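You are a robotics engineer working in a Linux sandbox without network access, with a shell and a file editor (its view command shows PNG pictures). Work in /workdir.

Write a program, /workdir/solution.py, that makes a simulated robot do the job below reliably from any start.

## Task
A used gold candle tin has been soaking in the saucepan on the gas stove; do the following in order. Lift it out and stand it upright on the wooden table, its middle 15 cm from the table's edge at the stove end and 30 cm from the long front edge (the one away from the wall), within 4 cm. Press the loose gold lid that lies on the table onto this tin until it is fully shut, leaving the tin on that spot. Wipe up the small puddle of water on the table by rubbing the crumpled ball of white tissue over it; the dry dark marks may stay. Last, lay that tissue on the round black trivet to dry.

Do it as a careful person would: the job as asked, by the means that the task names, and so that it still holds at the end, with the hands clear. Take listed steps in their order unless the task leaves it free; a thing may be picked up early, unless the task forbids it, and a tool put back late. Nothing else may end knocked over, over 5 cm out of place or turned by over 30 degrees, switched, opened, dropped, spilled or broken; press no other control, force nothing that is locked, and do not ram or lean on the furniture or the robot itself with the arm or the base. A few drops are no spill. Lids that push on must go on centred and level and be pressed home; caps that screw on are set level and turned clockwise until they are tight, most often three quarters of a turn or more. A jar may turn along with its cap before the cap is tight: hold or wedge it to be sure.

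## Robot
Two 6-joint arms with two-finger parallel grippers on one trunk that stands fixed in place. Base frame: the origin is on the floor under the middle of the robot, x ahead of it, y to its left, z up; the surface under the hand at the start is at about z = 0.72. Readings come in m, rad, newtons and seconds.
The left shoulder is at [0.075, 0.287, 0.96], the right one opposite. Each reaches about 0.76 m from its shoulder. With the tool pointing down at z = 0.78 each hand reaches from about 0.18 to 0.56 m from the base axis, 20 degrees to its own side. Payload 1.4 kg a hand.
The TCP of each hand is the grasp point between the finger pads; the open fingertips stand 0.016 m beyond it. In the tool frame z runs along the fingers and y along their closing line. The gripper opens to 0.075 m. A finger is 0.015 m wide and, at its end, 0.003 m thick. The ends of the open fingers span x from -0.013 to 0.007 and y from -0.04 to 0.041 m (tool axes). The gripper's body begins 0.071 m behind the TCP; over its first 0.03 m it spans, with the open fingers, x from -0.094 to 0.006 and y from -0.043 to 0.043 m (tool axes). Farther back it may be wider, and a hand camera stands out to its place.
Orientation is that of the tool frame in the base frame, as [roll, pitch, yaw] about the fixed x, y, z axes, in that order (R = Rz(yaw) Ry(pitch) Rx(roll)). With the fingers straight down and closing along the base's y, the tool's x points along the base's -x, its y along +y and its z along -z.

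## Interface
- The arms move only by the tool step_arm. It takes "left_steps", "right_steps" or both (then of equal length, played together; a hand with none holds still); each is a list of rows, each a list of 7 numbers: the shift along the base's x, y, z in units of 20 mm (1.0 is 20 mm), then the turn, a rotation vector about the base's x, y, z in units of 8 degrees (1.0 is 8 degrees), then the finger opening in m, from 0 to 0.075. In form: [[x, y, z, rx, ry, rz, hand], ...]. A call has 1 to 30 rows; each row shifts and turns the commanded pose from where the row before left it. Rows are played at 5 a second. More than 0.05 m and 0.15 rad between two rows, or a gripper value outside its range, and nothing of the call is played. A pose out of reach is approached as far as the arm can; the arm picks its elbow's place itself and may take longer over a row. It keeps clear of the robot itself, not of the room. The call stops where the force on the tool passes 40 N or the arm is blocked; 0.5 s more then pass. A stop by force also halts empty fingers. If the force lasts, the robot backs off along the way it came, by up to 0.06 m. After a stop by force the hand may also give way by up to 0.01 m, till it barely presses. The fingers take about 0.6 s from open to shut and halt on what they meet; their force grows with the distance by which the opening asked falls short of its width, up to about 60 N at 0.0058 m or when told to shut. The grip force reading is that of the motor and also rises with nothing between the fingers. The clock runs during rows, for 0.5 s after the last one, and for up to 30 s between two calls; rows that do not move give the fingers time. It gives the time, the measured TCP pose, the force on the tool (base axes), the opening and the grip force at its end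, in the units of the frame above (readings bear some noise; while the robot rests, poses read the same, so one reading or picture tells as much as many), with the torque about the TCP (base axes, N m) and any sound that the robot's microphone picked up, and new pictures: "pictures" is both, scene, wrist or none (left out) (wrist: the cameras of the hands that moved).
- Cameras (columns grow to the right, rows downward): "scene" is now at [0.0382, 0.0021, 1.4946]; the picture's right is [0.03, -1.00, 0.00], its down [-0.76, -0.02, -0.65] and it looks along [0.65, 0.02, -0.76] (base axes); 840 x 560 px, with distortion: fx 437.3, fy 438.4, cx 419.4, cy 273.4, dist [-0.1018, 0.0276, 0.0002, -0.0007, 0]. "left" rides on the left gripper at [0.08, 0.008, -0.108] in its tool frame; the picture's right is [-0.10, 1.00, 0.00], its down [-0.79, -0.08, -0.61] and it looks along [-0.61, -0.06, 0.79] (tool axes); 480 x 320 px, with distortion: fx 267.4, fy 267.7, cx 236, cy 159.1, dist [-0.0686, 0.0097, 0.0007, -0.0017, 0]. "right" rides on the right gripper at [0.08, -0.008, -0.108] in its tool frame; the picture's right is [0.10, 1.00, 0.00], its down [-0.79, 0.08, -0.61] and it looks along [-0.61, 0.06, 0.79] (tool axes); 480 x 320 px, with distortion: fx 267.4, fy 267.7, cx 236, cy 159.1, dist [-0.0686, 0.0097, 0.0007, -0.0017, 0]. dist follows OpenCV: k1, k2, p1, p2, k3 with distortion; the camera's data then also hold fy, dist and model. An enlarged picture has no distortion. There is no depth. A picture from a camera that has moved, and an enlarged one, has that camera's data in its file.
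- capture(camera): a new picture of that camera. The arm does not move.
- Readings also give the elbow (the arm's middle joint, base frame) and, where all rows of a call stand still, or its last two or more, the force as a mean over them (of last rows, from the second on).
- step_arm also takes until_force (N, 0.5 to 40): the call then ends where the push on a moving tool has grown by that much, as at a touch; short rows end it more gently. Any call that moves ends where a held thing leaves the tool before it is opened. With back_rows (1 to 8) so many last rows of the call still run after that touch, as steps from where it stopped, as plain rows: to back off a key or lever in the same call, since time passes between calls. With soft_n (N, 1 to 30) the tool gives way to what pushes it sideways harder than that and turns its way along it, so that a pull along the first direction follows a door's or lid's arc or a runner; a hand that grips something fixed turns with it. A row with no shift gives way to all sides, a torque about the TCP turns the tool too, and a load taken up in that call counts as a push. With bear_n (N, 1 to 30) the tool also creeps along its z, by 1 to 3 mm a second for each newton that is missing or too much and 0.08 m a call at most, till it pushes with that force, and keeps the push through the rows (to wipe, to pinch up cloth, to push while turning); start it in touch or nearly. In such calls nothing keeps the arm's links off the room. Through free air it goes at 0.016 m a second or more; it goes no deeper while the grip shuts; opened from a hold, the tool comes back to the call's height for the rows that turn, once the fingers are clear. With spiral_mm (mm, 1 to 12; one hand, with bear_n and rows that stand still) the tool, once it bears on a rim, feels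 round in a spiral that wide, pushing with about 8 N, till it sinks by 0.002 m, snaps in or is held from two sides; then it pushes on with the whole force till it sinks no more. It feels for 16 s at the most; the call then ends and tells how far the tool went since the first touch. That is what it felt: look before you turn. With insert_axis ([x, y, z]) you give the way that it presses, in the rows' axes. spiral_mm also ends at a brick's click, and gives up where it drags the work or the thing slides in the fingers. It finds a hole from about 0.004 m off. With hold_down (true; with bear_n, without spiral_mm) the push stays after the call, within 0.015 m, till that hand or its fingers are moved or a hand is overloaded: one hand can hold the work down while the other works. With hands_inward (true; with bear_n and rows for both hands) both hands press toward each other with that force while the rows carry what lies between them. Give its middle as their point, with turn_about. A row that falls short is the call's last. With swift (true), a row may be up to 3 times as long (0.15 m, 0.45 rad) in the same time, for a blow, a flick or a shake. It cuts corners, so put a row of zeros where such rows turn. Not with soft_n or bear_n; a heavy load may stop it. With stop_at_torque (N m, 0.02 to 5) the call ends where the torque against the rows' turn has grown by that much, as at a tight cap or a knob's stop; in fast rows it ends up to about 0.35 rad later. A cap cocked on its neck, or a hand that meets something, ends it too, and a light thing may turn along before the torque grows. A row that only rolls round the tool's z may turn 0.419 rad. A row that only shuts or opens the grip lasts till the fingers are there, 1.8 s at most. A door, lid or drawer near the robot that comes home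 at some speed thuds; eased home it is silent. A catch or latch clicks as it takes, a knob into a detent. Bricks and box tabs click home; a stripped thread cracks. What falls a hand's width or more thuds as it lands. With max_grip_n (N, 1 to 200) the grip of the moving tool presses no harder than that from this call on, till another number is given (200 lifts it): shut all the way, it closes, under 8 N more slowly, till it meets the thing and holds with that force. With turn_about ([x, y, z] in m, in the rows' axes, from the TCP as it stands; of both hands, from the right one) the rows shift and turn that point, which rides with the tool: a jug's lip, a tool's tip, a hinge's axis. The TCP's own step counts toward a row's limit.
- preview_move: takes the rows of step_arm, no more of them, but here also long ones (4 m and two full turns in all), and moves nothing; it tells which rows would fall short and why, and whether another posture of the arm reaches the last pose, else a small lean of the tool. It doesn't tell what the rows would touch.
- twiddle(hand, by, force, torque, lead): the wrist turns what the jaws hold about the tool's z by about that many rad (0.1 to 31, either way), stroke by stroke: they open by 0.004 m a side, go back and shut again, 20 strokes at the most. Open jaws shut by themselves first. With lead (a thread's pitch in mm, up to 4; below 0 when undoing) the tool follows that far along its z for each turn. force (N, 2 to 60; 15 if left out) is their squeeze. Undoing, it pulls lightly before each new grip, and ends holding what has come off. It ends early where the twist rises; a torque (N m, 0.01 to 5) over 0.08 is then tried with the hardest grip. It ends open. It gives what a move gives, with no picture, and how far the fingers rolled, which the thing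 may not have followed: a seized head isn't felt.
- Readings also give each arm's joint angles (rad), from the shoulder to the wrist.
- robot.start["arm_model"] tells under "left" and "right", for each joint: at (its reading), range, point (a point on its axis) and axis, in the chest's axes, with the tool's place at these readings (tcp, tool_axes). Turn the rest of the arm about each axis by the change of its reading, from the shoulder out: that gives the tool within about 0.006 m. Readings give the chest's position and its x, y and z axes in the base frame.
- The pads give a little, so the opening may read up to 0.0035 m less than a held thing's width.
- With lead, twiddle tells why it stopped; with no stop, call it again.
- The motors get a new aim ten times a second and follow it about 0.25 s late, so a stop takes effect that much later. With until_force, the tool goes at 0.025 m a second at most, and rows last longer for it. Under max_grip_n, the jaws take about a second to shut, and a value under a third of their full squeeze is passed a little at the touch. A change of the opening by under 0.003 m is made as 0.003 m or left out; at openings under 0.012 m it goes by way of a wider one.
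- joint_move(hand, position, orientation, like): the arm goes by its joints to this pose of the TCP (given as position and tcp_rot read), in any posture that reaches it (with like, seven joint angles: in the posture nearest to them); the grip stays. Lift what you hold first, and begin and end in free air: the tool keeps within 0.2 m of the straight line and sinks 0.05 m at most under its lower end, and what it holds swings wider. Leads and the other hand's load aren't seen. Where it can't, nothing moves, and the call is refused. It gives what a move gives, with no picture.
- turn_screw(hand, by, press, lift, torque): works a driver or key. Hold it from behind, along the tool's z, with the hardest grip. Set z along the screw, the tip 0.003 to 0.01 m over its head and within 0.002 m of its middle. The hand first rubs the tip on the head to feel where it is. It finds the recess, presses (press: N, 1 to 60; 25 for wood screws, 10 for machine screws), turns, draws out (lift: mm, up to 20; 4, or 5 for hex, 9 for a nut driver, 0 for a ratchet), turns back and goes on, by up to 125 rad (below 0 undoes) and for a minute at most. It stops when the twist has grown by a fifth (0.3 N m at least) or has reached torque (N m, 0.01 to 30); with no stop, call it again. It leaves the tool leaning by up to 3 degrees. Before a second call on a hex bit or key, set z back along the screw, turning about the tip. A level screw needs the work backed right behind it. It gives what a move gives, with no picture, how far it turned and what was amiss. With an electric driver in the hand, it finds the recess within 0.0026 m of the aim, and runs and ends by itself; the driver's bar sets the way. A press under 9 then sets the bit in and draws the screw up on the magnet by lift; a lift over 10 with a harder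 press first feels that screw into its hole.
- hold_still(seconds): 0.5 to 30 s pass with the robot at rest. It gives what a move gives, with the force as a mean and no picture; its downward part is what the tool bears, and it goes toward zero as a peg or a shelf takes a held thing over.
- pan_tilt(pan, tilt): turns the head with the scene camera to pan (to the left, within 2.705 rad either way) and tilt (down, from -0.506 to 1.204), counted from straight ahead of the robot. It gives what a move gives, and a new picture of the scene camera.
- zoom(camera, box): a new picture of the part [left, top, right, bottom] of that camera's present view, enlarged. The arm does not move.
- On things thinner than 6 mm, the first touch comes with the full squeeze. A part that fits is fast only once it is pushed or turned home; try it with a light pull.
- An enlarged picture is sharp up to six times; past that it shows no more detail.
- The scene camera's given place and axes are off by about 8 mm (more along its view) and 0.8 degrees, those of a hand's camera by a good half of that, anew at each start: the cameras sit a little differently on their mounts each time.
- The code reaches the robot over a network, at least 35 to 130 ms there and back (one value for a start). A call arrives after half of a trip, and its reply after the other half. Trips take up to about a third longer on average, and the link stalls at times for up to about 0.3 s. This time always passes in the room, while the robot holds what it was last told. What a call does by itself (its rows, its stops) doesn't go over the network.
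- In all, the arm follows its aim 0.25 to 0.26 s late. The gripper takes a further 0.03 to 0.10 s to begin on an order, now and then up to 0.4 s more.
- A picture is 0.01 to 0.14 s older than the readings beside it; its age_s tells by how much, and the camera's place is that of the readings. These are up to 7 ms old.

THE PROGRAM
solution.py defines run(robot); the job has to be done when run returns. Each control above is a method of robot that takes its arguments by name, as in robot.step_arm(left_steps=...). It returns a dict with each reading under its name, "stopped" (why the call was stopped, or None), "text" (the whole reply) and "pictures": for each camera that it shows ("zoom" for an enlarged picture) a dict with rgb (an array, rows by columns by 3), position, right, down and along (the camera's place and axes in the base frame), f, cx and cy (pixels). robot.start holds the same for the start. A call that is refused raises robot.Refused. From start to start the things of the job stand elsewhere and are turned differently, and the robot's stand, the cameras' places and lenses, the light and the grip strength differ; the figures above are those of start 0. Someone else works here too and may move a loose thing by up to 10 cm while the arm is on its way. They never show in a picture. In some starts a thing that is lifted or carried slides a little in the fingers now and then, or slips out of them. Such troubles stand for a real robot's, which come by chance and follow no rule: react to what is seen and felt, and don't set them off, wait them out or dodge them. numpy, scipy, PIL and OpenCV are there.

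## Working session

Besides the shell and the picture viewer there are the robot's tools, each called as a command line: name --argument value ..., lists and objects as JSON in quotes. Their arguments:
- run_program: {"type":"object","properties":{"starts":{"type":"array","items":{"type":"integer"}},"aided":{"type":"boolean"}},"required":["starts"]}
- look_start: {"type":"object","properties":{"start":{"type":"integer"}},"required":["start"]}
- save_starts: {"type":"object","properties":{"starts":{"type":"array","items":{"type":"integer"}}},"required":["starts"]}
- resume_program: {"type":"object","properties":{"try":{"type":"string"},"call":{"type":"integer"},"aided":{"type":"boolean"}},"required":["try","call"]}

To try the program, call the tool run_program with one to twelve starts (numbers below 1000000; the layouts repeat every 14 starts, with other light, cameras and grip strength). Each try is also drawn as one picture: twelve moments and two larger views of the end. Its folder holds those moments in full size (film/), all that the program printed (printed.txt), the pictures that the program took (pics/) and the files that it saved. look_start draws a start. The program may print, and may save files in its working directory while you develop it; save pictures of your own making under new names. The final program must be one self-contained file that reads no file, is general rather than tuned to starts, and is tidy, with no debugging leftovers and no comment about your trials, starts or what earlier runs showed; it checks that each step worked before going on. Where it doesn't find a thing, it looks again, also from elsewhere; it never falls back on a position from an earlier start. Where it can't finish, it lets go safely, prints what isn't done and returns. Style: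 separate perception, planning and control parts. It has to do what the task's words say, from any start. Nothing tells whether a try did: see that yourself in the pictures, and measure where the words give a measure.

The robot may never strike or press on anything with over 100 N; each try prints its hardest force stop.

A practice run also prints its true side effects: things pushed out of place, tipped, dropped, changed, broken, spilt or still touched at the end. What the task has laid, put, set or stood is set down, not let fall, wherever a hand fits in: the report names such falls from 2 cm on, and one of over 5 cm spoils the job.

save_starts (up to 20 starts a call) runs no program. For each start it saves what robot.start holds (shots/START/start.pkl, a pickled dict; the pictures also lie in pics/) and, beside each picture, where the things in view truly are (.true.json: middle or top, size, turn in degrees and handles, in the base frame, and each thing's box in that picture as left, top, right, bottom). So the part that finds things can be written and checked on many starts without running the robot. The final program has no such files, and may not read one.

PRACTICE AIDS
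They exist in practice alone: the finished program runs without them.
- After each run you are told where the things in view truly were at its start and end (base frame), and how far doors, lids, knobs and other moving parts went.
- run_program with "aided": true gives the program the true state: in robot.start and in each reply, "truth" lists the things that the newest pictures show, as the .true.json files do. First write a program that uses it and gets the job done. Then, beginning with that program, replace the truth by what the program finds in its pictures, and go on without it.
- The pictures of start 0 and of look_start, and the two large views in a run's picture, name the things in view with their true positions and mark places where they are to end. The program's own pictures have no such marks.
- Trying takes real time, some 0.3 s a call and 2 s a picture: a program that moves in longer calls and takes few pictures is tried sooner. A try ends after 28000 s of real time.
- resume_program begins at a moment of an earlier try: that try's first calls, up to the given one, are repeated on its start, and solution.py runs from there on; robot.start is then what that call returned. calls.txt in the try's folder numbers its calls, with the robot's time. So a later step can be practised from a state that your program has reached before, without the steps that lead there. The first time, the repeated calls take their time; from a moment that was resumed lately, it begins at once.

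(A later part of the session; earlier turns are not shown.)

```bash
cd /workdir && cat src/d_kin.py src/e_ctl.py
```

```text
# ----------------------------------------------------------------------------------------------
# Planning
# ----------------------------------------------------------------------------------------------

STANDOFF = 0.085  # from how far back along its fingers a hand takes its first look at a thing


class Kinematics:
    """One arm's six moving joints, from the shoulder to the wrist."""

    ELBOW = 2

    def __init__(self, model, chest):
        limits = np.array(model["range"])
        self.moving = np.flatnonzero(limits[:, 1] > limits[:, 0])
        self.low, self.high = limits[self.moving].T
        self.zero = np.array(model["at"])[self.moving]
        self.points = np.array(model["point"])[self.moving] + chest
        self.axes = unit(np.array(model["axis"])[self.moving])
        self.tcp = np.array(model["tcp"]) + chest
        self.tool = Rotation.from_matrix(np.array(model["tool_axes"]).T).as_matrix()

    def forward(self, joints):
        """The tool's place and axes, and their change with each joint."""
        rotation, shift, points, axes = np.eye(3), np.zeros(3), [], []
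        for point, axis, step in zip(self.points, self.axes, turn(self.axes * (joints - self.zero)[:, None])):
            points.append(rotation @ point + shift)
            axes.append(rotation @ axis)
            rotation = rotation @ step
            shift = points[-1] - rotation @ point
        place = rotation @ self.tcp + shift
        return place, rotation @ self.tool, np.c_[np.cross(axes, place - np.array(points)), axes].T

    def inverse(self, place, axes, seed, margin=-0.03):
        """Joint angles for the pose that keep the margin from their limits, or None."""
        joints = np.array(seed, float)
        for _ in range(40):
            here, facing, jacobian = self.forward(joints)
            miss = np.r_[place - here, rotvec(axes @ facing.T)]
            if np.abs(miss).max() < 2e-5:
                fits = np.all(joints >= self.low + margin) and np.all(joints <= self.high - margin)
                return joints if fits else None
            step = np.linalg.solve(jacobian.T @ jacobian + 1e-5 * np.eye(6), jacobian.T @ miss)
            joints = np.clip(joints + step / max(1.0, np.abs(step).max() / 0.4), self.low - 0.03, self.high + 0.03)
        return None

    def bearing(self, place):
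        """The heading from the shoulder to the place."""
        return float(np.arctan2(*(place - self.points[0])[1::-1]))

    def solve(self, place, axes, margin=0.05):
        """Joint angles for the pose in the elbow-up posture, or None."""
        swing = self.zero[0] + self.axes[0, 2] * (self.bearing(place) - self.bearing(self.points[3]))
        return self.inverse(place, axes, [swing, 0.7, 1.5, 0.6, np.pi / 2, 0.0], margin)

    def within_reach(self, place, axes):
        """The place, drawn back toward the shoulder as far as it takes to leave the elbow bent."""
        for back in np.arange(0, 0.15, 0.005):
            nearer = place - back * heading(self.bearing(place))
            joints = self.solve(nearer, axes, 0.0)
            if joints is not None and joints[self.ELBOW] > 0.25:
                return nearer
        return place


def hand_outline():
    """Points on the open fingers, and on the gripper's body and camera, in the tool frame."""
    share = np.linspace(0, 1, 9)[:, None]
    fingers = [np.array(tip) * (1 - share) + np.array(base) * share
               for tip, base in (((0.007, 0.041, 0.016), (0.007, 0.06, -0.071)),
                                 ((-0.007, 0.041, 0.016), (-0.094, 0.08, -0.071)))]
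    body = [(x, y, -0.071) for x in np.linspace(-0.094, 0.006, 5) for y in np.linspace(0, 0.075, 4)]
    stalk = [(x, 0.015, -0.101) for x in np.linspace(0.006, 0.089, 7)]
    camera = [(x, y, z) for x, z in ((0.07, -0.095), (0.089, -0.101), (0.102, -0.119)) for y in (0.0, 0.02)]
    return [np.r_[half, half * [1, -1, 1]] for half in (np.vstack(fingers), np.array(body + stalk + camera))]


class Obstacles:
    """What stands in the hand's way, as upright columns given by their tops."""

    FINGERS, BODY = hand_outline()

    def __init__(self, tops):
        self.tops = np.vstack([np.zeros((1, 3))] + list(tops))

    def clearance(self, place, axes):
        """How far the hand in this pose stays from the columns, and its body from the table."""
        body = place + self.BODY @ axes.T
        apart = np.r_[body, place + self.FINGERS @ axes.T][:, None] - self.tops[
            np.linalg.norm((self.tops - place)[:, :2], axis=1) < 0.19]
        apart[..., 2] = np.maximum(apart[..., 2], 0)
        return float(np.linalg.norm(apart, axis=-1).min(initial=body[:, 2].min() - TABLE_Z))


def disc(centre, radius):
    """Points that fill a level disc."""
    return np.vstack([Ring(centre, UP, r).points(int(r / 0.0015) + 3) for r in np.arange(radius, 0, -0.012)])


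def pan_tops(pan):
    reaches = np.arange(HANDLE_END, PAN_RADIUS, -0.008)[:, None]
    half_width = np.minimum(0.014, 0.5 * (HANDLE_END - reaches)) * np.cross(UP, pan.handle)
    return np.vstack([Ring(pan.rim.centre, UP, PAN_RADIUS + r).points(72) for r in (-0.005, 0.005)]
                     + [pan.rim.centre + pan.handle * reaches + side * half_width for side in (-1, 0, 1)])


def obstacles_in(scene, others, without=None):
    """The pan, the trivet, the clutter and the other rings; the clutter round one place is left out."""
    clutter = find_clutter(scene.top, scene.table)
    rings = list(others) + ([scene.trivet] if scene.trivet else [])
    if without is not None:
        clutter = clutter[np.linalg.norm((clutter - without)[:, :2], axis=1) > 0.055]
    return Obstacles([clutter + UP * 0.015, pan_tops(scene.pan)] + [disc(ring.centre, ring.radius) for ring in rings])


def best_yaw(kinematics, obstacles, place, top, tilt):
    """The cost and heading of the best way to come to the place with this tilt, and to rise to the height top."""
    bearing = kinematics.bearing(place)
    if kinematics.solve(at_height(place, top), tool_axes(bearing, tilt)) is None:
        return np.inf, bearing
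    options = []
    for swing in np.radians(np.arange(-50, 51, 5)):
        axes = tool_axes(bearing + swing, tilt)
        clearance = min(obstacles.clearance(place - back * axes[:, 2], axes) for back in (0.0, STANDOFF / 2, STANDOFF))
        options.append((max(0.0, (0.022 - clearance) / 0.006) ** 2 + (swing / 0.6) ** 2, bearing + swing))
    best = np.inf, bearing
    for cost, yaw in sorted(options):
        if cost >= best[0]:
            break
        low, high = (kinematics.solve(at_height(place, z), tool_axes(yaw, tilt)) for z in (place[2] - 0.01, top))
        if low is not None and high is not None and high[kinematics.ELBOW] > 0.35:
            best = min(best, (cost + max(0.0, (1.1 - low[kinematics.ELBOW]) / 0.2) ** 2, yaw))
    return best


def plan_postures(kinematics, obstacles, places, top, least_tilt=np.radians(20)):
    """One tilt and a heading for each place: clear of things, and short of the arm's full stretch."""
    best = np.inf, None, None
    for tilt in np.arange(least_tilt, np.radians(53), np.radians(2)):
        if (tilt / 0.4) ** 2 < best[0]:
            costs, yaws = zip(*(best_yaw(kinematics, obstacles, place, top, tilt) for place in places))
            if sum(costs) + (tilt / 0.4) ** 2 < best[0]:
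                best = sum(costs) + (tilt / 0.4) ** 2, tilt, yaws
    if best[1] is None:
        raise Setback(f"the hand does not reach {places[0].round(2)}")
    return best[1:]


def grip_pose(kind, ring, yaw, tilt):
    """The tool's place and axes with the pads on both sides of the thing."""
    axes = align(UP, ring.normal) @ tool_axes(yaw, tilt)
    return ring.centre - kind.sink * ring.normal - kind.lead * axes[:, 2], axes


def carrying_pose(held, centre, normal, yaw):
    """The tool's place and axes that bring the held ring (tool frame) to this centre and normal."""
    axes = tool_axes(yaw, angle_between(held.normal, -UP))
    axes = align(axes @ held.normal, normal) @ axes
    return centre - axes @ held.centre, axes


def free_places(kinematics, scene, obstacles, farthest):
    """Dry places on the table, a hand's width apart and up to that far from the shoulder, the roomiest first."""
    places = np.array([at_height(kinematics.points[0], TABLE_Z) + reach * heading(yaw)
                       for reach in np.arange(0.32, farthest, 0.015) for yaw in np.arange(-1.2, 1.2, 0.04)])
    places = places[scene.table.holds(places, 0.08)]
    taken = np.vstack([obstacles.tops] + [patch.points[::4] for patch in find_water(scene.top, scene.table, 0.0003)])
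    room = np.linalg.norm((places[:, None] - taken)[..., :2], axis=-1).min(1)
    chosen = []
    for place in places[np.argsort(-room)]:
        if all(flat_distance(place, other) > 0.06 for other in chosen):
            chosen.append(place)
    return chosen


def spiral(middle, radius, turns):
    """A level way that winds out from the middle to the radius."""
    shares = np.linspace(0, 1, 12 * turns + 1)
    return np.array([middle + (0.004 + share * (radius - 0.004)) * heading(2 * np.pi * turns * share)
                     for share in shares])


def wettest(film):
    """The place where the tissue covers the most of the film."""
    points = film.points[::len(film.points) // 500 + 1]
    near = np.linalg.norm(points[:, None] - points, axis=-1) < 0.02
    return points[near[near.sum(1).argmax()]].mean(0)


def keep_off(points, rings, margin):
    """The points, moved as far as needed to stay a margin outside the rings."""
    for ring in rings:
        away = (points - ring.centre) * [1, 1, 0]
        points = points + unit(away) * np.maximum(ring.radius + margin - np.linalg.norm(away, axis=1), 0)[:, None]
    return points


# ----------------------------------------------------------------------------------------------
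# Control
# ----------------------------------------------------------------------------------------------

class Link:
    """The robot's controls, remembering the newest readings."""

    def __init__(self, robot):
        self.robot = robot
        self.readings = robot.start
        self.sounds = ""

    def call(self, control, **arguments):
        try:
            reply = getattr(self.robot, control)(**arguments)
        except self.robot.Refused as refusal:
            raise Setback(f"{control} was refused: {refusal}") from refusal
        self.sounds += str(reply.get("heard") or "")
        if "left_position" in reply:
            self.readings = reply
        return reply


class Arm:
    """One soft arm. Each joint trails its aim by a friction band, which is learnt and made up for."""

    ROW_SHIFT, ROW_TURN = 0.02, np.radians(8)
    BAND = np.array([0.002, 0.014, 0.010, 0.009, 0.003, 0.002])
    STIFFNESS = np.array([80.0, 80.0, 80.0, 40.0, 20.0, 20.0])
    LEAST_STEP = np.array([0.0004, 0.0008, 0.0012, 0.0015, 0.0015, 0.002])

    def __init__(self, link, side):
        self.link, self.side = link, side
        start = link.readings
        self.kinematics = Kinematics(start["arm_model"][side], np.array(start["chest position"]))
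        self.aim = self.pose()
        self.sag, self.band = np.zeros(6), self.BAND.copy()
        self.opening = OPEN
        place, axes = self.pose()
        camera = View(start["pictures"][side])
        self.lens = start["pictures"][side]
        self.camera_place, self.camera_axes = (camera.position - place) @ axes, camera.axes @ axes
        self.calibrated = False

    def read(self, name):
        return np.array(self.link.readings[f"{self.side}_{name}"], float)

    def pose(self):
        return self.read("position"), Rotation.from_euler("xyz", self.read("tcp_rot")).as_matrix()

    def gap(self):
        return float(self.read("finger_gap"))

    def joints(self):
        read = self.read("joint angles")[self.kinematics.moving]
        matched = self.kinematics.inverse(*self.pose(), read)
        return read if matched is None else matched

    def play(self, aims, **options):
        """Plays one row for each aimed pose; tells why the arm stopped, if it did."""
        rows = []
        for place, axes in aims:
            shift, swing = place - self.aim[0], rotvec(axes @ self.aim[1].T)
            parts = int(max(np.linalg.norm(shift) / 0.045, np.linalg.norm(swing) / 0.14)) + 1
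            row = np.r_[shift / self.ROW_SHIFT, swing / self.ROW_TURN] / parts
            rows += [row.tolist() + [self.opening]] * parts
            self.aim = place, axes
        for first in range(0, len(rows), 30):
            reply = self.link.call("step_arm", **{f"{self.side}_steps": rows[first:first + 30]}, **options)
            if reply["stopped"]:
                self.aim, self.sag = self.pose(), np.zeros(6)
                return reply["stopped"]
        return None

    def move(self, place, axes, speed=0.12, straight=True, free=True):
        """Takes the tool to the pose, on a straight line or else by the shortest way of its joints."""
        here, facing = self.pose()
        start = self.joints()
        goal = self.kinematics.inverse(place, axes, start) if straight else self.kinematics.solve(place, axes, 0.0)
        if goal is None:
            raise Setback(f"the {self.side} hand does not reach {place.round(3)}")
        swing = rotvec(axes @ facing.T)
        count = int(max(np.linalg.norm(place - here), 0.2 * np.linalg.norm(swing)) / (0.2 * speed)) + 1
        shares = np.linspace(0, 1, count + 1 + (count > 2))
        if count > 2:
            shares = 0.5 * shares + 0.25 * (1 - np.cos(np.pi * shares))
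        path = [start]
        for share in shares[1:]:
            point = start + share * (goal - start)
            if straight:
                exact = self.kinematics.inverse(here + share * (place - here), turn(share * swing) @ facing, point)
                point = point if exact is None else exact
            path.append(point)
        return self.follow(path, free)

    def trace(self, corners, axes, speed):
        """Takes the tool through the places at an even speed without a halt."""
        corners = np.vstack([self.pose()[0], corners])
        lengths = np.r_[0, np.cumsum(np.linalg.norm(np.diff(corners, axis=0), axis=1))]
        stops = np.linspace(0, lengths[-1], int(lengths[-1] / (0.2 * speed)) + 2)[1:]
        path = [self.joints()]
        for place in np.stack([np.interp(stops, lengths, column) for column in corners.T], -1):
            path.append(self.kinematics.inverse(place, axes, path[-1]))
            if path[-1] is None:
                raise Setback(f"the {self.side} hand does not reach {place.round(3)}")
        return self.follow(path, False)

    def follow(self, path, free):
        """Plays the joint angles, each joint led by its friction; a move in free air teaches that friction."""
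        steps = np.diff(path, axis=0)
        ways = np.sign(steps) * (np.abs(steps) * len(steps) > self.LEAST_STEP)
        aims = np.array(path) + self.sag + self.band * np.vstack([ways[:1], ways])
        stopped = self.play([self.kinematics.forward(aim)[:2] for aim in aims])
        if free and not stopped:
            self.learn_friction(aims[-1], path[0], ways[-1], steps[-1] * len(steps))
        return stopped

    def learn_friction(self, aim, start, ways, pace):
        reached = self.joints()
        surprise = aim - reached - self.sag - self.band * ways
        slid = ((reached - start) * ways > 0.003) & (np.abs(pace) > 0.003)
        short = (surprise * ways > 0) & (ways != 0)
        surprise = np.clip(surprise, -0.03, 0.03) * np.where(slid, 1.0, 0.5 * short)
        self.sag += 0.35 * surprise
        self.band = np.clip(self.band + 0.1 * surprise * ways, 0.3 * self.BAND, 2.5 * self.BAND)

    def go(self, place, axes, speed=0.12, straight=True, within=None):
        """A move through free air; with within, it is trimmed until the tool reads that near."""
        for _ in range(4):
            stopped = self.move(place, axes, speed, straight)
            if stopped:
                raise Setback(f"the {self.side} arm stopped: {stopped}")
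            if within is None or np.linalg.norm(self.pose()[0] - place) < within:
                return

    def lift(self, height, speed=0.05):
        """Straight up; where the arm is too short for that, the last part leans back toward the shoulder."""
        place, axes = self.pose()
        top = self.kinematics.within_reach(place + height * UP, axes)
        if flat_distance(top, place) > 0.004:
            self.go(self.kinematics.within_reach(place + 0.7 * height * UP, axes), axes, speed)
        self.go(top, axes, speed)

    def touch_down(self, depth):
        """Lowers the tool in small steps until it rests on something, and takes the load off it."""
        start, axes = self.pose()
        heights = [start[2]]
        for drop in np.arange(0.008, depth + 0.016, 0.004):
            stopped = self.move(start - UP * drop, axes, 0.03, free=False)
            heights.append(self.pose()[0][2])
            if stopped:
                raise Setback(f"the {self.side} arm stopped: {stopped}")
            if len(heights) > 3 and heights[-4] - heights[-1] < 0.003 and heights[-1] > start[2] - drop + 0.008:
                self.relax()
                return
        raise Setback(f"the {self.side} hand felt nothing under it")

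    def bearing_aim(self, joints, force):
        """The aim with which the tool, resting on something at these joints, pushes with the force."""
        torques = self.kinematics.forward(joints)[2][:3].T @ force
        stretch = torques / self.STIFFNESS
        return self.kinematics.forward(joints + self.sag + stretch + np.clip(stretch, -self.band, self.band))[:2]

    def relax(self):
        """Takes the load off the joints without moving the tool."""
        self.play([self.kinematics.forward(self.joints() + self.sag)[:2]])

    def fingers(self, opening, **options):
        self.opening = opening
        self.play([self.aim] * 4, **options)
        return self.gap()

    def mounted(self, picture):
        place, axes = self.pose()
        return View(picture, place + axes @ self.camera_place, self.camera_axes @ axes.T)

    def look(self, points=None, margin=0.3):
        """The hand camera's picture, enlarged round the points if any are given."""
        if points is None:
            return self.mounted(self.link.call("capture", camera=self.side)["pictures"][self.side])
        box = self.mounted(self.lens).box_around(points, margin)
        return self.mounted(self.link.call("zoom", camera=self.side, box=box)["pictures"]["zoom"])

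    def calibrate_camera(self):
        """Finds how the hand camera sits on its mount, from the open fingertips."""
        place, axes = self.pose()
        corners = np.array([[x, y, TIP[2]] for x in (0.02, -0.016) for y in (-0.058, 0.058)])
        view = self.look(place + corners @ axes.T, 0.0)
        view.position, view.axes = self.camera_place, self.camera_axes
        found = camera_from_fingertips(view, self.gap())
        if found is not None and np.linalg.norm(found - self.camera_place) < 0.018:
            self.camera_place, self.calibrated = found, True
        return self.calibrated
```

```bash
cd /workdir && sed -n 1,420p src/f_job.py
```

```text
class Hand(Arm):
    """An arm's skills. Its offset leads from the scene camera's places to the arm's own readings."""

    def __init__(self, link, side, rest, safe_z):
        super().__init__(link, side)
        self.rest, self.safe_z = rest, safe_z
        self.offset = np.zeros(3)
        self.origin = None

    def rise(self):
        height = self.safe_z - self.pose()[0][2]
        if height > 0.01:
            self.lift(height, 0.1)

    def cross_over(self, place, axes, speed=0.2):
        """Up to the safe height, and across to above the place."""
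        self.rise()
        above = self.kinematics.within_reach(at_height(place, max(place[2], self.safe_z)), axes)
        self.go(above, axes, speed, straight=False)

    def travel(self, place, axes, speed=0.2):
        self.cross_over(place, axes, speed)
        if place[2] < self.safe_z:
            self.go(place, axes)

    def park(self):
        if np.linalg.norm(self.pose()[0] - self.rest[0]) > 0.03:
            self.travel(*self.rest)

    def check_camera(self, scene, obstacles):
        """Shows the open fingertips to the hand camera in front of bare wood."""
        for background in [] if self.calibrated else free_places(self.kinematics, scene, obstacles, 0.58)[:3]:
            yaw = self.kinematics.bearing(background)
            place, axes = background - 0.1 * heading(yaw) + 0.1 * UP, tool_axes(yaw, np.radians(20))
            if self.kinematics.solve(at_height(place, self.safe_z), axes) is not None \
                    and obstacles.clearance(place, axes) > 0.025:
                self.travel(place, axes)
                if self.calibrate_camera():
                    return

    def sight(self, kind, ring, doubt, lean, least, view=None):
        """The ring as the hand camera sees it near the expected one."""
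        view = view or self.look(Ring(ring.centre, ring.normal, ring.radius + doubt).points(12), 0.12)
        found = fit_ring(view, kind.edges(view, ring.centre), ring, doubt, doubt, lean)
        if found.support < least:
            raise Setback(f"the {kind.name} is not where the {self.side} hand expects it")
        return found

    def sight_held(self, kind, held, doubt=0.006, view=None):
        """The held thing's ring in the tool frame, after whatever it has slid."""
        self.feel(kind)
        pose = self.pose()
        held = self.sight(kind, held.in_base(*pose), doubt, 0.08, 0.3, view).in_tool(*pose)
        if self.calibrated:
            held.centre[1] *= kind is OPEN_TIN
        return held

    def feel(self, kind):
        if abs(self.gap() - kind.width + 0.0015) > 0.004:
            raise Setback(f"the {kind.name} is not between the fingers")

    def feel_tissue(self):
        if not 0.0003 < self.gap() < 0.006:
            raise Setback("the tissue is not between the fingers")

    def approach(self, kind, seen, yaw, tilt, lean=0.08):
        """Goes to look at a thing that the scene camera saw, and gives its ring."""
        ring, axes = seen.shifted(self.offset), tool_axes(yaw, tilt)
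        self.travel(ring.centre - STANDOFF * axes[:, 2], axes)
        ring = self.sight(kind, ring, 0.035, lean, 0.5)
        self.offset = ring.centre - seen.centre
        return ring

    def grip(self, kind, ring, yaw, tilt):
        """Looks and moves in turn until the fingers are round the thing, grips it and gives its ring as it stood."""
        for height in (0.04, 0.025, 0.025, 0.025, 0.025):
            place, axes = grip_pose(kind, ring, yaw, tilt)
            self.go(place + ring.normal * (height - (place - ring.centre) @ ring.normal), axes, 0.06)
            ring = self.sight(kind, ring, 0.008, 0.03, 0.45)
            sideways = (ring.centre - self.pose()[0]) @ axes[:, 1]
            if height < 0.03 and abs(sideways) < 0.3 * (OPEN - kind.width):
                break
        place, axes = grip_pose(kind, ring, yaw, tilt)
        self.go(place, axes, 0.05, within=0.004)
        if np.linalg.norm(self.pose()[0] - place) > 0.006:
            raise Setback(f"the fingers do not get round the {kind.name}")
        self.fingers(0.0, max_grip_n=25)
        self.feel(kind)
        self.origin = self.pose()
        return ring

    def set_down(self, place, axes):
        """Lowers the load until it stands, which is due with the tool at this pose, and lets go."""
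        if flat_distance(self.pose()[0], place) > 0.02:
            self.travel(place + UP * 0.022, axes, 0.12)
        else:
            self.go(place + UP * min(0.022, self.pose()[0][2] - place[2]), axes, 0.08)
        self.touch_down(0.045)
        self.release()

    def release(self, opening=OPEN):
        self.fingers(opening)
        self.origin = None
        self.lift(0.045)

    def clear(self):
        """Puts what the hand still holds back where it was taken, and parks the hand."""
        if self.origin is not None and self.gap() > 0.0003:
            origin, self.origin = self.origin, None
            self.set_down(*origin)
        self.origin = None
        if self.opening < OPEN:
            self.fingers(OPEN)
        self.park()

    def give_up(self):
        """Leaves the hand empty and out of the way, as far as that can be done."""
        for _ in range(2):
            with suppress(Setback):
                return self.clear()


# ----------------------------------------------------------------------------------------------
# The job
# ----------------------------------------------------------------------------------------------

class Job:
    """Looks at the work place, does the first step that is not done yet, and looks again."""

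    TRIES = 5
    SEATING_TILT, PINCHING_TILT, RUBBING_TILT = np.radians([28, 34, 12])
    MOST_RUBS = 9
    FEW_DROPS = 0.00015  # so small an area of water may stay
    LID_NUDGES = 0.0013 * np.array([(0, 0), (0, 0), (-1, 0), (0, 1), (1, 0), (0, -1), (-1, 1), (1, 1), (1, -1), (-1, -1)])

    def __init__(self, robot):
        self.link = Link(robot)
        self.lookout = Lookout(self.link)
        self.left = Hand(self.link, "left", (np.array([0.26, 0.48, 0.99]), tool_axes(0.35, 0.17)), PAN_RIM_Z + 0.08)
        self.right = Hand(self.link, "right", (np.array([0.24, -0.52, 0.99]), tool_axes(-0.52, 0.17)), TABLE_Z + 0.125)
        self.tin_place = self.tissue_place = self.trivet = self.puddle = self.film = None
        self.stood = self.lid_taken = self.shut = self.wiped = self.laid = False
        self.rubs = self.missed_pinches = 0

    def next_step(self):
        kind, tin = self.lookout.tin(self.tin_place, self.lid_taken)
        self.tin_place = tin.centre
        self.shut &= kind is LIDDED_TIN
        spot = self.lookout.scene.table.spot
        note("tin", kind.name, tin.centre, round(tin.support, 2), "spot", spot, "off", round(flat_distance(tin.centre, spot), 4))
        self.stood = flat_distance(tin.centre, spot) < (0.028 if self.lid_taken else 0.018)
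        if not self.stood and (self.shut or kind is OPEN_TIN):
            return self.stand_tin, (kind, tin)
        if not self.shut:
            return self.shut_tin, (kind, tin)
        if STOP_AFTER_LID: return None, ()
        self.trivet, _ = self.lookout.trivet()
        tissue = self.lookout.tissue(spot if self.tissue_place is None else self.tissue_place)
        self.tissue_place = tissue.centre
        note("tissue", tissue.centre, round(tissue.area * 1e4), "trivet", self.trivet.centre)
        if not self.wiped:
            return self.wipe, (tin, tissue, self.trivet)
        from_middle = np.linalg.norm((tissue.points - self.trivet.centre)[:, :2], axis=1)
        self.laid = np.percentile(from_middle, 90) < TRIVET_RADIUS - 0.01
        return (None, ()) if self.laid else (self.move_tissue, (tin, tissue))

    def stand_tin(self, kind, seen):
        hand, scene = self.left, self.lookout.scene
        goal = at_height(scene.table.spot, TABLE_Z + kind.height)
        obstacles = obstacles_in(scene, [], seen.centre)
        tilt, (yaw, goal_yaw) = plan_postures(hand.kinematics, obstacles,
                                              [place - 0.01 * UP for place in (seen.centre, goal)], hand.safe_z)
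        note("plan", np.degrees([tilt, yaw, goal_yaw]))
        hand.check_camera(scene, obstacles_in(scene, [seen]))
        ring = hand.grip(kind, hand.approach(kind, seen, yaw, tilt), yaw, tilt)
        held = ring.in_tool(*hand.pose())
        hand.rise()
        held = hand.sight_held(kind, held)
        self.tin_place = goal
        goal, upright = goal + hand.offset, turn(UP * (goal_yaw - yaw)) @ ring.normal
        place, axes = carrying_pose(held, goal, upright, goal_yaw)
        hand.travel(place + UP * 0.035, axes, 0.12)
        hand.origin = place, axes
        hand.set_down(*carrying_pose(hand.sight_held(kind, held), goal, upright, goal_yaw))

    def shut_tin(self, kind, tin):
        hand = self.right
        seen = self.lookout.lid() if kind is OPEN_TIN else tin
        scene = self.lookout.scene
        obstacles = obstacles_in(scene, [tin] if kind is OPEN_TIN else [], seen.centre)
        tilt, (yaw,) = plan_postures(hand.kinematics, obstacles, [seen.centre], hand.safe_z, self.SEATING_TILT)
        note("plan", np.degrees([tilt, yaw]), seen.centre)
        hand.check_camera(scene, obstacles_in(scene, [tin, seen]))
        lid = hand.approach(LID, seen, yaw, tilt, 0.08 if kind is OPEN_TIN else 0.3)
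        if kind is OPEN_TIN or angle_between(lid.normal, UP) > np.radians(7):
            lid = hand.grip(LID, lid, yaw, tilt)
            self.lid_taken = True
            if tilt > self.SEATING_TILT + np.radians(3):
                lid = self.regrip_lid(lid, scene, obstacles)
            held = lid.in_tool(*hand.pose())
            hand.lift(0.03)
            rim = Ring(at_height(tin.centre, TABLE_Z + TIN_HEIGHT) + hand.offset, UP, RIM_RADIUS)
            lid = self.seat_lid(hand.sight_held(LID, held), rim, hand.kinematics.bearing(rim.centre))
        self.press_lid(lid)

    def regrip_lid(self, lid, scene, obstacles):
        """A lid gripped far out is held edge-on to the camera: it is set down nearer and gripped more steeply."""
        hand = self.right
        place = free_places(hand.kinematics, scene, obstacles, 0.44)[0] + LID_HEIGHT * UP
        tilt, (yaw,) = plan_postures(hand.kinematics, obstacles, [place], hand.safe_z, self.SEATING_TILT)
        note("regrip", place, np.degrees([tilt, yaw]))
        lid, held = Ring(place + hand.offset, lid.normal, LID_RADIUS), lid.in_tool(*hand.pose())
        hand.set_down(*carrying_pose(held, lid.centre, lid.normal, yaw))
        axes = tool_axes(yaw, tilt)
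        hand.go(lid.centre - 0.8 * STANDOFF * axes[:, 2], axes)
        return hand.grip(LID, hand.sight(LID, lid, 0.025, 0.08, 0.5), yaw, tilt)

    def seat_lid(self, held, rim, yaw):
        """Lowers the held lid over the rim; where it lands on the rim instead, it is aimed anew."""
        hand = self.right
        frame = turn(UP * yaw)

        def pose_over(height, nudge):
            centre = rim.centre + rim.normal * (LID_HEIGHT + height) + frame[:, :2] @ nudge
            return carrying_pose(held, centre, rim.normal, yaw)

        hand.travel(*pose_over(0.05, np.zeros(2)), 0.12)
        doubt = 0.025
        for nudge in self.LID_NUDGES:
            for height, lean, least in ((0.042, 0.05, 0.4), (0.022, 0.003, 0.25)):
                hand.go(*pose_over(height, nudge), 0.05)
                around = Ring(rim.centre, UP, RIM_RADIUS + doubt / 2)
                view = hand.look(np.r_[around.points(12), held.in_base(*hand.pose()).points(12)], 0.12)
                held = hand.sight_held(LID, held, 0.004, view)
                rim = hand.sight(OPEN_TIN, rim, doubt, lean, least, view)
                doubt = 0.003
                note("  seat", height, "rim", rim.centre, np.degrees(rim.normal[:2]).round(1), round(rim.support, 2), "held", held.centre, np.degrees(held.normal[:2]).round(1), round(held.support, 2))
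            for _ in range(5):
                place, axes = pose_over(0.005, nudge)
                hand.go(place, axes, 0.04)
                miss = hand.pose()[0] - place
                if np.linalg.norm(np.cross(miss, rim.normal)) < 0.0008 and miss[2] < 0.003:
                    break
            probe(hand, held, rim, frame, "hover")
            stopped = hand.move(*pose_over(-0.008, nudge), 0.02, free=False)
            lid = hand.sight_held(LID, held).in_base(*hand.pose())
            probe(hand, lid.in_tool(*hand.pose()), rim, frame, "down")
            if not stopped and (lid.centre - rim.centre) @ rim.normal < LID_HEIGHT - 0.0045:
                hand.offset = rim.centre - at_height(self.tin_place, TABLE_Z + TIN_HEIGHT)
                hand.relax()
                hand.release()
                lid = hand.sight(LID, lid, 0.01, 0.15, 0.45)
                note("released", (lid.centre - rim.centre) @ frame, np.degrees(angle_between(lid.normal, rim.normal)), lid.support)
                if angle_between(lid.normal, rim.normal) > np.radians(6):
                    raise Setback("the lid sits askew")
                return lid
            hand.lift(0.015, 0.03)
            doubt = 0.012
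        raise Setback("the lid does not go over the rim")

    def press_lid(self, lid):
        """Presses the middle of the lid with the shut fingers, harder and harder until it snaps home."""
        hand = self.right
        hand.fingers(0.0, max_grip_n=20)
        axes = tool_axes(hand.kinematics.bearing(lid.centre), np.radians(12))
        hand.go(lid.centre + 0.016 * UP - TIP[2] * axes[:, 2], axes, 0.06, within=0.003)
        hand.touch_down(0.03)
        joints = hand.joints()
        for force in (8, 14, 20, 26, 32):
            if "snap" in self.link.sounds or hand.play([hand.bearing_aim(joints, -force * UP)] * 3):
                break
            note("press", force, hand.pose()[0], hand.read("ft_force"), hand.gap())
        hand.relax()
        hand.lift(0.04)
        self.shut = True

    def pinch_tissue(self, tin, tissue):
        """Pinches the tissue by its near edge, deeper after each miss, so that most of it stays free to soak."""
        hand, scene = self.right, self.lookout.scene
        share = max(0.85 - 0.3 * self.missed_pinches, 0.0)

        def edge(yaw):
            return share * np.percentile((tissue.points - tissue.centre) @ heading(yaw), 3) * heading(yaw)

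        aim = tissue.centre + edge(hand.kinematics.bearing(tissue.centre)) + 0.007 * UP
        tilt, (yaw,) = plan_postures(hand.kinematics, obstacles_in(scene, [tin], tissue.centre), [aim],
                                     hand.safe_z, self.PINCHING_TILT)
        note("plan", np.degrees([tilt, yaw]), "edge", edge(yaw), "offset", hand.offset)
        axes, ahead, aside = tool_axes(yaw, tilt), heading(yaw), heading(yaw + np.pi / 2)
        middle = tissue.centre + hand.offset
        for move, back, up in ((hand.travel, 0.06, 0.075), (hand.go, 0.035, 0.04)):
            move(middle - back * ahead + up * UP, axes)
            seen = tissue_ahead(hand.look(), middle)
            note("  tissue seen", None if seen is None else np.round([(seen - middle) @ ahead * 1e3, (seen - middle) @ aside * 1e3], 1))
            if seen is None or abs((seen - middle) @ aside) > 0.022 or abs((seen - middle) @ ahead) > 0.035:
                raise Setback("the tissue is not where the hand expects it")
            middle = middle + ((seen - middle) @ aside) * aside
        place = middle + edge(yaw) - axes @ TIP
        hand.go(place + 0.008 * UP, axes, 0.05, within=0.004)
        hand.touch_down(0.035)
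        hand.fingers(0.0, max_grip_n=15)
        note("  pinched", hand.pose()[0], ((hand.pose()[0] - place) * 1e3).round(1), hand.gap())
        self.missed_pinches += 1
        hand.feel_tissue()
        hand.origin = hand.pose()
        hand.lift(0.04)
        hand.feel_tissue()
        self.missed_pinches = 0

    def wipe(self, tin, tissue, trivet):
        """Rubs the tissue over the puddle, and then over whatever water is still to be seen."""
        hand = self.right
        self.puddle = self.puddle or self.lookout.puddle()
        self.pinch_tissue(tin, tissue)
        self.tissue_place = self.puddle.centre
        yaw = hand.kinematics.bearing(self.puddle.centre)
        if self.rubs == 0:
            self.rub(self.puddle.centre, 0.017, 7, tin, trivet)
        while True:
            hand.cross_over(self.puddle.centre + 0.16 * heading(yaw - 1.2), tool_axes(yaw, self.RUBBING_TILT))
            hand.feel_tissue()
            self.film = self.lookout.film(self.puddle.centre, tin)
            note("film", round(self.film.area * 1e4, 1), "of", round(self.puddle.area * 1e4, 1))
            if self.film.area < self.FEW_DROPS or self.rubs >= self.MOST_RUBS:
                break
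            self.rub(wettest(self.film), 0.015, 3, tin, trivet)
        self.wiped = True
        self.lay_tissue()

    def rub(self, water, radius, turns, tin, trivet):
        """Drapes the tissue on the place and rubs in slow circles, with the fingertips just off the table."""
        hand = self.right
        yaw = hand.kinematics.bearing(water)
        axes, ahead = tool_axes(yaw, self.RUBBING_TILT), heading(yaw)

        def tool_places(fingertips):
            clear = keep_off(keep_off(np.atleast_2d(fingertips), [trivet], 0.02), [tin], 0.05)
            return clear + hand.offset - axes @ TIP

        middle = water - TISSUE_LEAD * ahead
        start = tool_places(middle)[0]
        above = start + 0.06 * UP + 0.035 * ahead
        hand.travel(hand.kinematics.within_reach(above, axes), axes)
        hand.feel_tissue()
        hand.go(start + 0.008 * UP, axes, 0.04)
        if self.rubs == 0:
            hand.touch_down(0.03)
            hand.offset[2] += hand.pose()[0][2] - start[2]
        hand.origin = tool_places(middle)[0], axes
        aside = tissue_aside(hand.look(), at_height(start + axes @ TIP, TISSUE_Z + hand.offset[2]), yaw)
        note("  rub", ((water - self.puddle.centre) * 1e3).round(), "aside", round(aside * 1e3), "offset", hand.offset)
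        tissue_truth(hand, water + hand.offset)
        hand.trace(tool_places(spiral(middle - aside * heading(yaw + np.pi / 2), radius, turns)) + 0.002 * UP,
                   axes, 0.015)
        tissue_truth(hand, water + hand.offset)
        hand.feel_tissue()
        self.rubs += 1

    def move_tissue(self, tin, tissue):
        self.pinch_tissue(tin, tissue)
        self.lay_tissue()

    def lay_tissue(self):
        """Lowers the hanging tissue while drawing it across the trivet's bars, and lets go."""
        hand = self.right
        trivet = self.trivet
        for _ in range(3):
            middle = trivet.centre + hand.offset
            yaw = hand.kinematics.bearing(middle)
            tilt, _ = plan_postures(hand.kinematics, Obstacles([]), [middle + 0.02 * UP], hand.safe_z)
            axes = tool_axes(yaw, tilt)
            hand.cross_over(middle + 0.02 * heading(yaw), axes, 0.15)
            expected, (trivet, across) = trivet, self.lookout.trivet()
            note("  trivet", trivet.centre, round(trivet.support, 2), across, np.degrees(tilt))
            if flat_distance(expected.centre, trivet.centre) < 0.012:
                break
        hand.feel_tissue()
        across = across * np.sign(across @ heading(yaw))
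        fingertips = middle - 0.008 * heading(yaw) - axes @ TIP
        hand.go(hand.kinematics.within_reach(fingertips + 0.015 * across + 0.06 * UP, axes), axes, 0.06)
        hand.go(fingertips - 0.025 * across + 0.006 * UP, axes, 0.04, within=0.004)
        self.tissue_place = trivet.centre
        hand.release(0.03)
        tissue_truth(hand, middle)

    def undone(self):
        """The steps that are not known to be done."""
        steps = (("the tin stands on its spot", self.stood), ("the lid is shut", self.shut),
                 ("the puddle is wiped up", self.wiped), ("the tissue lies on the trivet", self.laid))
        return [name for name, done in steps if not done]

    def run(self):
        tries = Counter()
        while max(tries.values(), default=0) <= self.TRIES:
            step = self.next_step
            try:
                self.left.clear()
                self.right.clear()
                step, arguments = self.next_step()
                if step is None or tries[step] == self.TRIES:
                    break
                step(*arguments)
            except Setback as setback:
                print(f"Setback: {setback}")
                note("Setback", setback)
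            tries[step] += 1
        for hand in (self.left, self.right):
            hand.give_up()
        for name in self.undone():
            print(f"Not done: {name}")


def run(robot):
    Job(robot).run()
```

```bash
cd /workdir && cat dev/devwrap.py dev/j1.py dev/show.py dev/t4.py dev/jl.py dev/summ.py; ls runs | tail -20; nproc; df -h . | tail -1; cat runs/028_start37/notes.txt | tail -50
```

```text
# ---- development only ----
import pickle as _pk
class _Log:
    def __init__(s,robot):
        s.r=robot; s.start=robot.start; s.Refused=robot.Refused; s.n=0; s.truth={}; s._t(robot.start)
        _pk.dump(('start',{},robot.start),open('log.pkl','wb'))
    def _t(s,o):
        for t in o.get('truth',[]) or []:
            if t['name']=='tin lid' and abs(t['size'][0]-0.071)>1e-4: continue
            s.truth[t['name']]=t
    def __getattr__(s,name):
        f=getattr(s.r,name)
        def g(**kw):
            out=f(**kw); s.n+=1; s._t(out)
            with open('log.pkl','ab') as h: _pk.dump((name,kw,dict(out,pictures={c:dict(q,rgb=cv2.imencode('.jpg',np.asarray(q['rgb']),[1,96,cv2.IMWRITE_JPEG_SAMPLING_FACTOR,cv2.IMWRITE_JPEG_SAMPLING_FACTOR_444])[1]) for c,q in (out.get('pictures') or {}).items()})),h)
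            if out.get('stopped'): print(s.n,'STOPPED',out['stopped'])
            for l in out.get('text','').split('\n'):
                if 'sound' in l or 'hear' in l or 'micro' in l: print(s.n,l)
            return out
        return g
np.set_printoptions(linewidth=200,suppress=True,precision=4)

def note(*a):
    print(_b.n,'t=%.0f'%_job.link.readings['time'],*a,file=open('notes.txt','a'))
    if a[0] in('end',): print(_b.n,*a)
STOP_AFTER_LID=False
def tissue_truth(hand,aim):
    if _b.truth.get('crumpled tissue'):
        hand.look(); t=_b.truth['crumpled tissue']; F=turn(UP*hand.kinematics.bearing(aim)); note('    tissue-tcp',((t['centre']-hand.pose()[0])@F*1e3).round(),'-aim',((t['centre']-aim)@F*1e3).round(),'open',t['lies_open'],'z',hand.pose()[0][2],hand.gap())
def probe(hand,held,rim,F,tag):
    l=held.in_base(*hand.pose()); est=(l.centre-l.normal*LID_HEIGHT-rim.centre)@(align(UP,rim.normal)@F)*1e3
    if 'used tin' in _b.truth:
        if tag=='hover': hand.look(np.r_[rim.points(12),l.points(12)],0.15)
        a,t=_b.truth['tin lid'],_b.truth['used tin']
        note('   ',tag,'est',est.round(1),'true',((np.array(a['centre'])-t['centre']-UP*0.033)@F*1e3).round(1),'tilt',a['tilt'],'lean',np.degrees(angle_between(l.normal,rim.normal)).round(1),'sup',round(held.support,2))
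    else: note('   ',tag,'est',est.round(1))
_s=Hand.sight
def _sight(self,kind,ring,doubt,lean,least,view=None):
    f=_s(self,kind,ring,doubt,lean,0,view)
    if view is None or f.support<least: note('  sight',kind.name,f.centre,np.degrees(f.normal[:2]).round(1),'sup',round(f.support,2),'moved',((f.centre-ring.centre)*1e3).round(1),'tool',(f.in_tool(*self.pose()).centre*1e3).round(1))
    if f.support<least: raise Setback(f"the {kind.name} is not where the {self.side} hand expects it")
    return f
Hand.sight=_sight
_c=Arm.calibrate_camera
def _cal(self):
    o=self.camera_place; r=_c(self); note('calib',self.side,r,((self.camera_place-o)*1e3).round(1)); return r
Arm.calibrate_camera=_cal
def run(robot):
    global _b,_job
    _b=_Log(robot); _job=Job(_b); _job.run(); note('end',_job.rubs,_job.film and round(_job.film.area*1e4,1),_job.link.sounds)
import sys
from util import *
# show.py run cols width n...   (n: call numbers, or a:b for a range)
L=load(sys.argv[1]); cols,w=int(sys.argv[2]),int(sys.argv[3]); ims=[]; ns=[]
for a in sys.argv[4:] or ['0:']:
    ns+=list(range(len(L)))[slice(*[int(x) if x else None for x in a.split(':')])] if ':' in a else [int(a)]
for n in ns:
    for c,p in (L[n][2].get('pictures') or {}).items():
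        im=cv2.resize(p['rgb'],(w,w*2//3),interpolation=cv2.INTER_AREA); cv2.putText(im,str(n),(4,16),0,0.55,(0,255,0),1); ims.append(im)
save('/workdir/dev/a.png',ims,cols)
from wet import *
ims=[]
for r in sys.argv[2:]:
    L=load(r); ns=[int(l.split()[0]) for l in open(f'../runs/{r}/notes.txt') if ' film ' in l]
    ns=[ns[min(int(k),len(ns)-1)] for k in sys.argv[1].split(',')]
    ims+=[wetpic(L[n][2]['pictures']['zoom'],f'{r[-3:]} {n}',c=View(L[n][2]['pictures']['zoom']).on_level(View(L[n][2]['pictures']['zoom']).size/2,.72)+[0.03,0,0],half=0.1,size=380) for n in ns]
save('a.png',ims,len(ns) if len(ns)>1 else 5)
from util import load
import sys
exec(''.join(open('/workdir/src/'+f).read() for f in ['a_head.py','b_view.py','d_kin.py']))
np.set_printoptions(linewidth=200,suppress=True)
def hist(run,side):
    L=load(run); st=L[0][2]; K=Kinematics(st['arm_model'][side],np.array(st['chest position']))
    P=lambda o:(np.array(o[side+'_position']),Rotation.from_euler('xyz',o[side+'_tcp_rot']).as_matrix())
    p,R=P(st); out=[]; qprev=K.zero; aprev=K.zero
    for n,(name,kw,o) in enumerate(L):
        if name!='step_arm' or side+'_steps' not in kw: continue
        for r in kw[side+'_steps']:
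            p=p+np.array(r[:3])*.02; R=turn(np.array(r[3:6])*np.radians(8))@R
        if o['stopped']: break
        qr=np.array(o[side+'_joint angles'])[K.moving]; q=K.inverse(*P(o),qr); a=K.inverse(p,R,qr)
        if q is None or a is None: continue
        J=K.forward(q)[2]; tau=J.T@np.r_[o[side+'_ft_force'],o[side+'_moment']]
        out.append((n,len(kw[side+'_steps']),q,q-qprev,a-q,tau,a-aprev)); qprev=q; aprev=a
    return out
if __name__=='__main__':
    H=hist('004_start0','right'); D=np.array([h[4] for h in H]); T=np.array([h[5] for h in H])
    for j in range(6):
        c=np.polyfit(D[:,j],T[:,j],1); print(j,c.round(2),np.std(T[:,j]-np.polyval(c,D[:,j])).round(2))
    for side in('left','right'):
        for n,k,q,dq,lag,tau,da in hist('005_start0',side): print(n,k,'daim',(da*1e3).round()[:4],'dq',(dq*1e3).round()[:4],'lag',(lag*1e3).round(),'tau',tau.round(1)[:4])
import json,glob,pickle,sys
import numpy as np
for s in map(int,sys.argv[1:]):
    th={}
    for f in glob.glob(f'shots/{s}/pics/*.true.json'):
        for t in json.load(open(f))['things']: th[t['name']]=t
    st=pickle.load(open(f'shots/{s}/start.pkl','rb'))
    print('==',s, 'L',st['left_position'],'R',st['right_position'],st['head pan, tilt'], st['chest position'])
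    for n,t in th.items():
        print('   ',n,t.get('centre',t.get('top')),t.get('size'),t.get('yaw'),t.get('foot_top_z',t.get('top_z')),t.get('handles',''),t.get('lies_open',''))
023_start17
023_start20
024_start26
024_start29
024_start31
024_start32
024_start33
024_start35
025_start29
025_start32
026_start18
026_start32
027_start18
027_start32
028_start29
028_start36
028_start37
028_start40
029_start18
029_start32
2
/dev/vda        252G  2.8G   79G   4% /
199 t=347   rub [28. 28. -0.] aside 0 offset [ 0.0071 -0.0049 -0.0014]
200 t=347     tissue-tcp [ 30.   3. -16.] -aim [3. 2. 9.] open 0.22 z 0.7443 0.0014
204 t=362     tissue-tcp [ 23.  11. -10.] -aim [9. 6. 8.] open 0.21 z 0.7373 0.0014
207 t=366 film 20.9 of 12.4
211 t=373   rub [27. 29. -0.] aside 0 offset [ 0.0071 -0.0049 -0.0014]
212 t=373     tissue-tcp [ 32.   2. -16.] -aim [3. 2. 9.] open 0.22 z 0.744 0.0014
216 t=388     tissue-tcp [ 24.  10. -10.] -aim [10.  4.  7.] open 0.21 z 0.7361 0.0014
219 t=392 film 21.0 of 12.4
223 t=399   rub [26. 29. -0.] aside 0 offset [ 0.0071 -0.0049 -0.0014]
224 t=399     tissue-tcp [ 31.   1. -17.] -aim [3. 1. 9.] open 0.22 z 0.7448 0.0014
228 t=414     tissue-tcp [ 22.  11. -10.] -aim [8. 6. 8.] open 0.2 z 0.7368 0.0014
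231 t=418 film 21.1 of 12.4
235 t=425   rub [28. 32. -0.] aside 0 offset [ 0.0071 -0.0049 -0.0014]
236 t=425     tissue-tcp [ 30.   1. -16.] -aim [2. 1. 9.] open 0.22 z 0.7438 0.0014
240 t=440     tissue-tcp [23. 11. -9.] -aim [9. 4. 8.] open 0.2 z 0.7362 0.0014
243 t=444 film 20.0 of 12.4
247 t=451   rub [33. 35. -0.] aside 0 offset [ 0.0071 -0.0049 -0.0014]
248 t=451     tissue-tcp [ 28.  -0. -16.] -aim [ 0. -1.  9.] open 0.22 z 0.7437 0.0014
252 t=466     tissue-tcp [24.  9. -9.] -aim [11.  4.  8.] open 0.2 z 0.7361 0.0014
255 t=470 film 20.4 of 12.4
258 t=473   trivet [ 0.59  -0.308  0.738] 0.94 [-0.9362 -0.3515  0.    ] 22.0
263 t=482     tissue-tcp [ 32.  13. -57.] -aim [-0.  5.  8.] open 0.22 z 0.8016 0.0304
268 t=491 tin lidded tin [ 0.4482 -0.0931  0.776 ] 0.96 spot [ 0.4451 -0.0868  0.72  ] off 0.007
272 t=495 tissue [ 0.5421 -0.354   0.73  ] 9 trivet [ 0.592 -0.31   0.738]
272 t=495 plan [ 34.     -16.4163] edge [-0.0196  0.0058 -0.    ] offset [ 0.0071 -0.0049 -0.0014]
275 t=503   tissue seen [46.4 61.5]
275 t=503 Setback the tissue is not where the hand expects it
279 t=509 tin lidded tin [ 0.4482 -0.0931  0.776 ] 0.97 spot [ 0.4451 -0.0868  0.72  ] off 0.007
283 t=513 tissue [ 0.5421 -0.3541  0.73  ] 9 trivet [ 0.592 -0.31   0.738]
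283 t=513 plan [ 34.     -16.4276] edge [-0.0196  0.0058 -0.    ] offset [ 0.0071 -0.0049 -0.0014]
286 t=522   tissue seen [46.9 59.8]
286 t=522 Setback the tissue is not where the hand expects it
290 t=529 tin lidded tin [ 0.4482 -0.0931  0.776 ] 0.96 spot [ 0.4451 -0.0868  0.72  ] off 0.007
294 t=533 tissue [ 0.5421 -0.354   0.73  ] 9 trivet [ 0.592 -0.31   0.738]
294 t=533 plan [ 34.     -16.4183] edge [-0.0196  0.0058 -0.    ] offset [ 0.0071 -0.0049 -0.0014]
297 t=542   tissue seen [47.  59.9]
297 t=542 Setback the tissue is not where the hand expects it
301 t=548 tin lidded tin [ 0.4482 -0.0931  0.776 ] 0.96 spot [ 0.4451 -0.0868  0.72  ] off 0.007
305 t=553 tissue [ 0.5421 -0.354   0.73  ] 9 trivet [ 0.592 -0.31   0.738]
305 t=553 plan [ 34.     -16.4088] edge [-0.0196  0.0058 -0.    ] offset [ 0.0071 -0.0049 -0.0014]
308 t=563   tissue seen [47.3 59.1]
308 t=563 Setback the tissue is not where the hand expects it
312 t=570 tin lidded tin [ 0.4482 -0.0931  0.776 ] 0.96 spot [ 0.4451 -0.0868  0.72  ] off 0.007
316 t=574 tissue [ 0.5421 -0.354   0.73  ] 9 trivet [ 0.592 -0.31   0.738]
316 t=574 plan [ 34.     -16.4104] edge [-0.0196  0.0058 -0.    ] offset [ 0.0071 -0.0049 -0.0014]
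319 t=584   tissue seen [46.2 60.6]
319 t=584 Setback the tissue is not where the hand expects it
323 t=590 tin lidded tin [ 0.4482 -0.0931  0.776 ] 0.96 spot [ 0.4451 -0.0868  0.72  ] off 0.007
327 t=595 tissue [ 0.542  -0.3539  0.73  ] 9 trivet [ 0.592 -0.31   0.738]
327 t=595 end 9 20.4 snap
```

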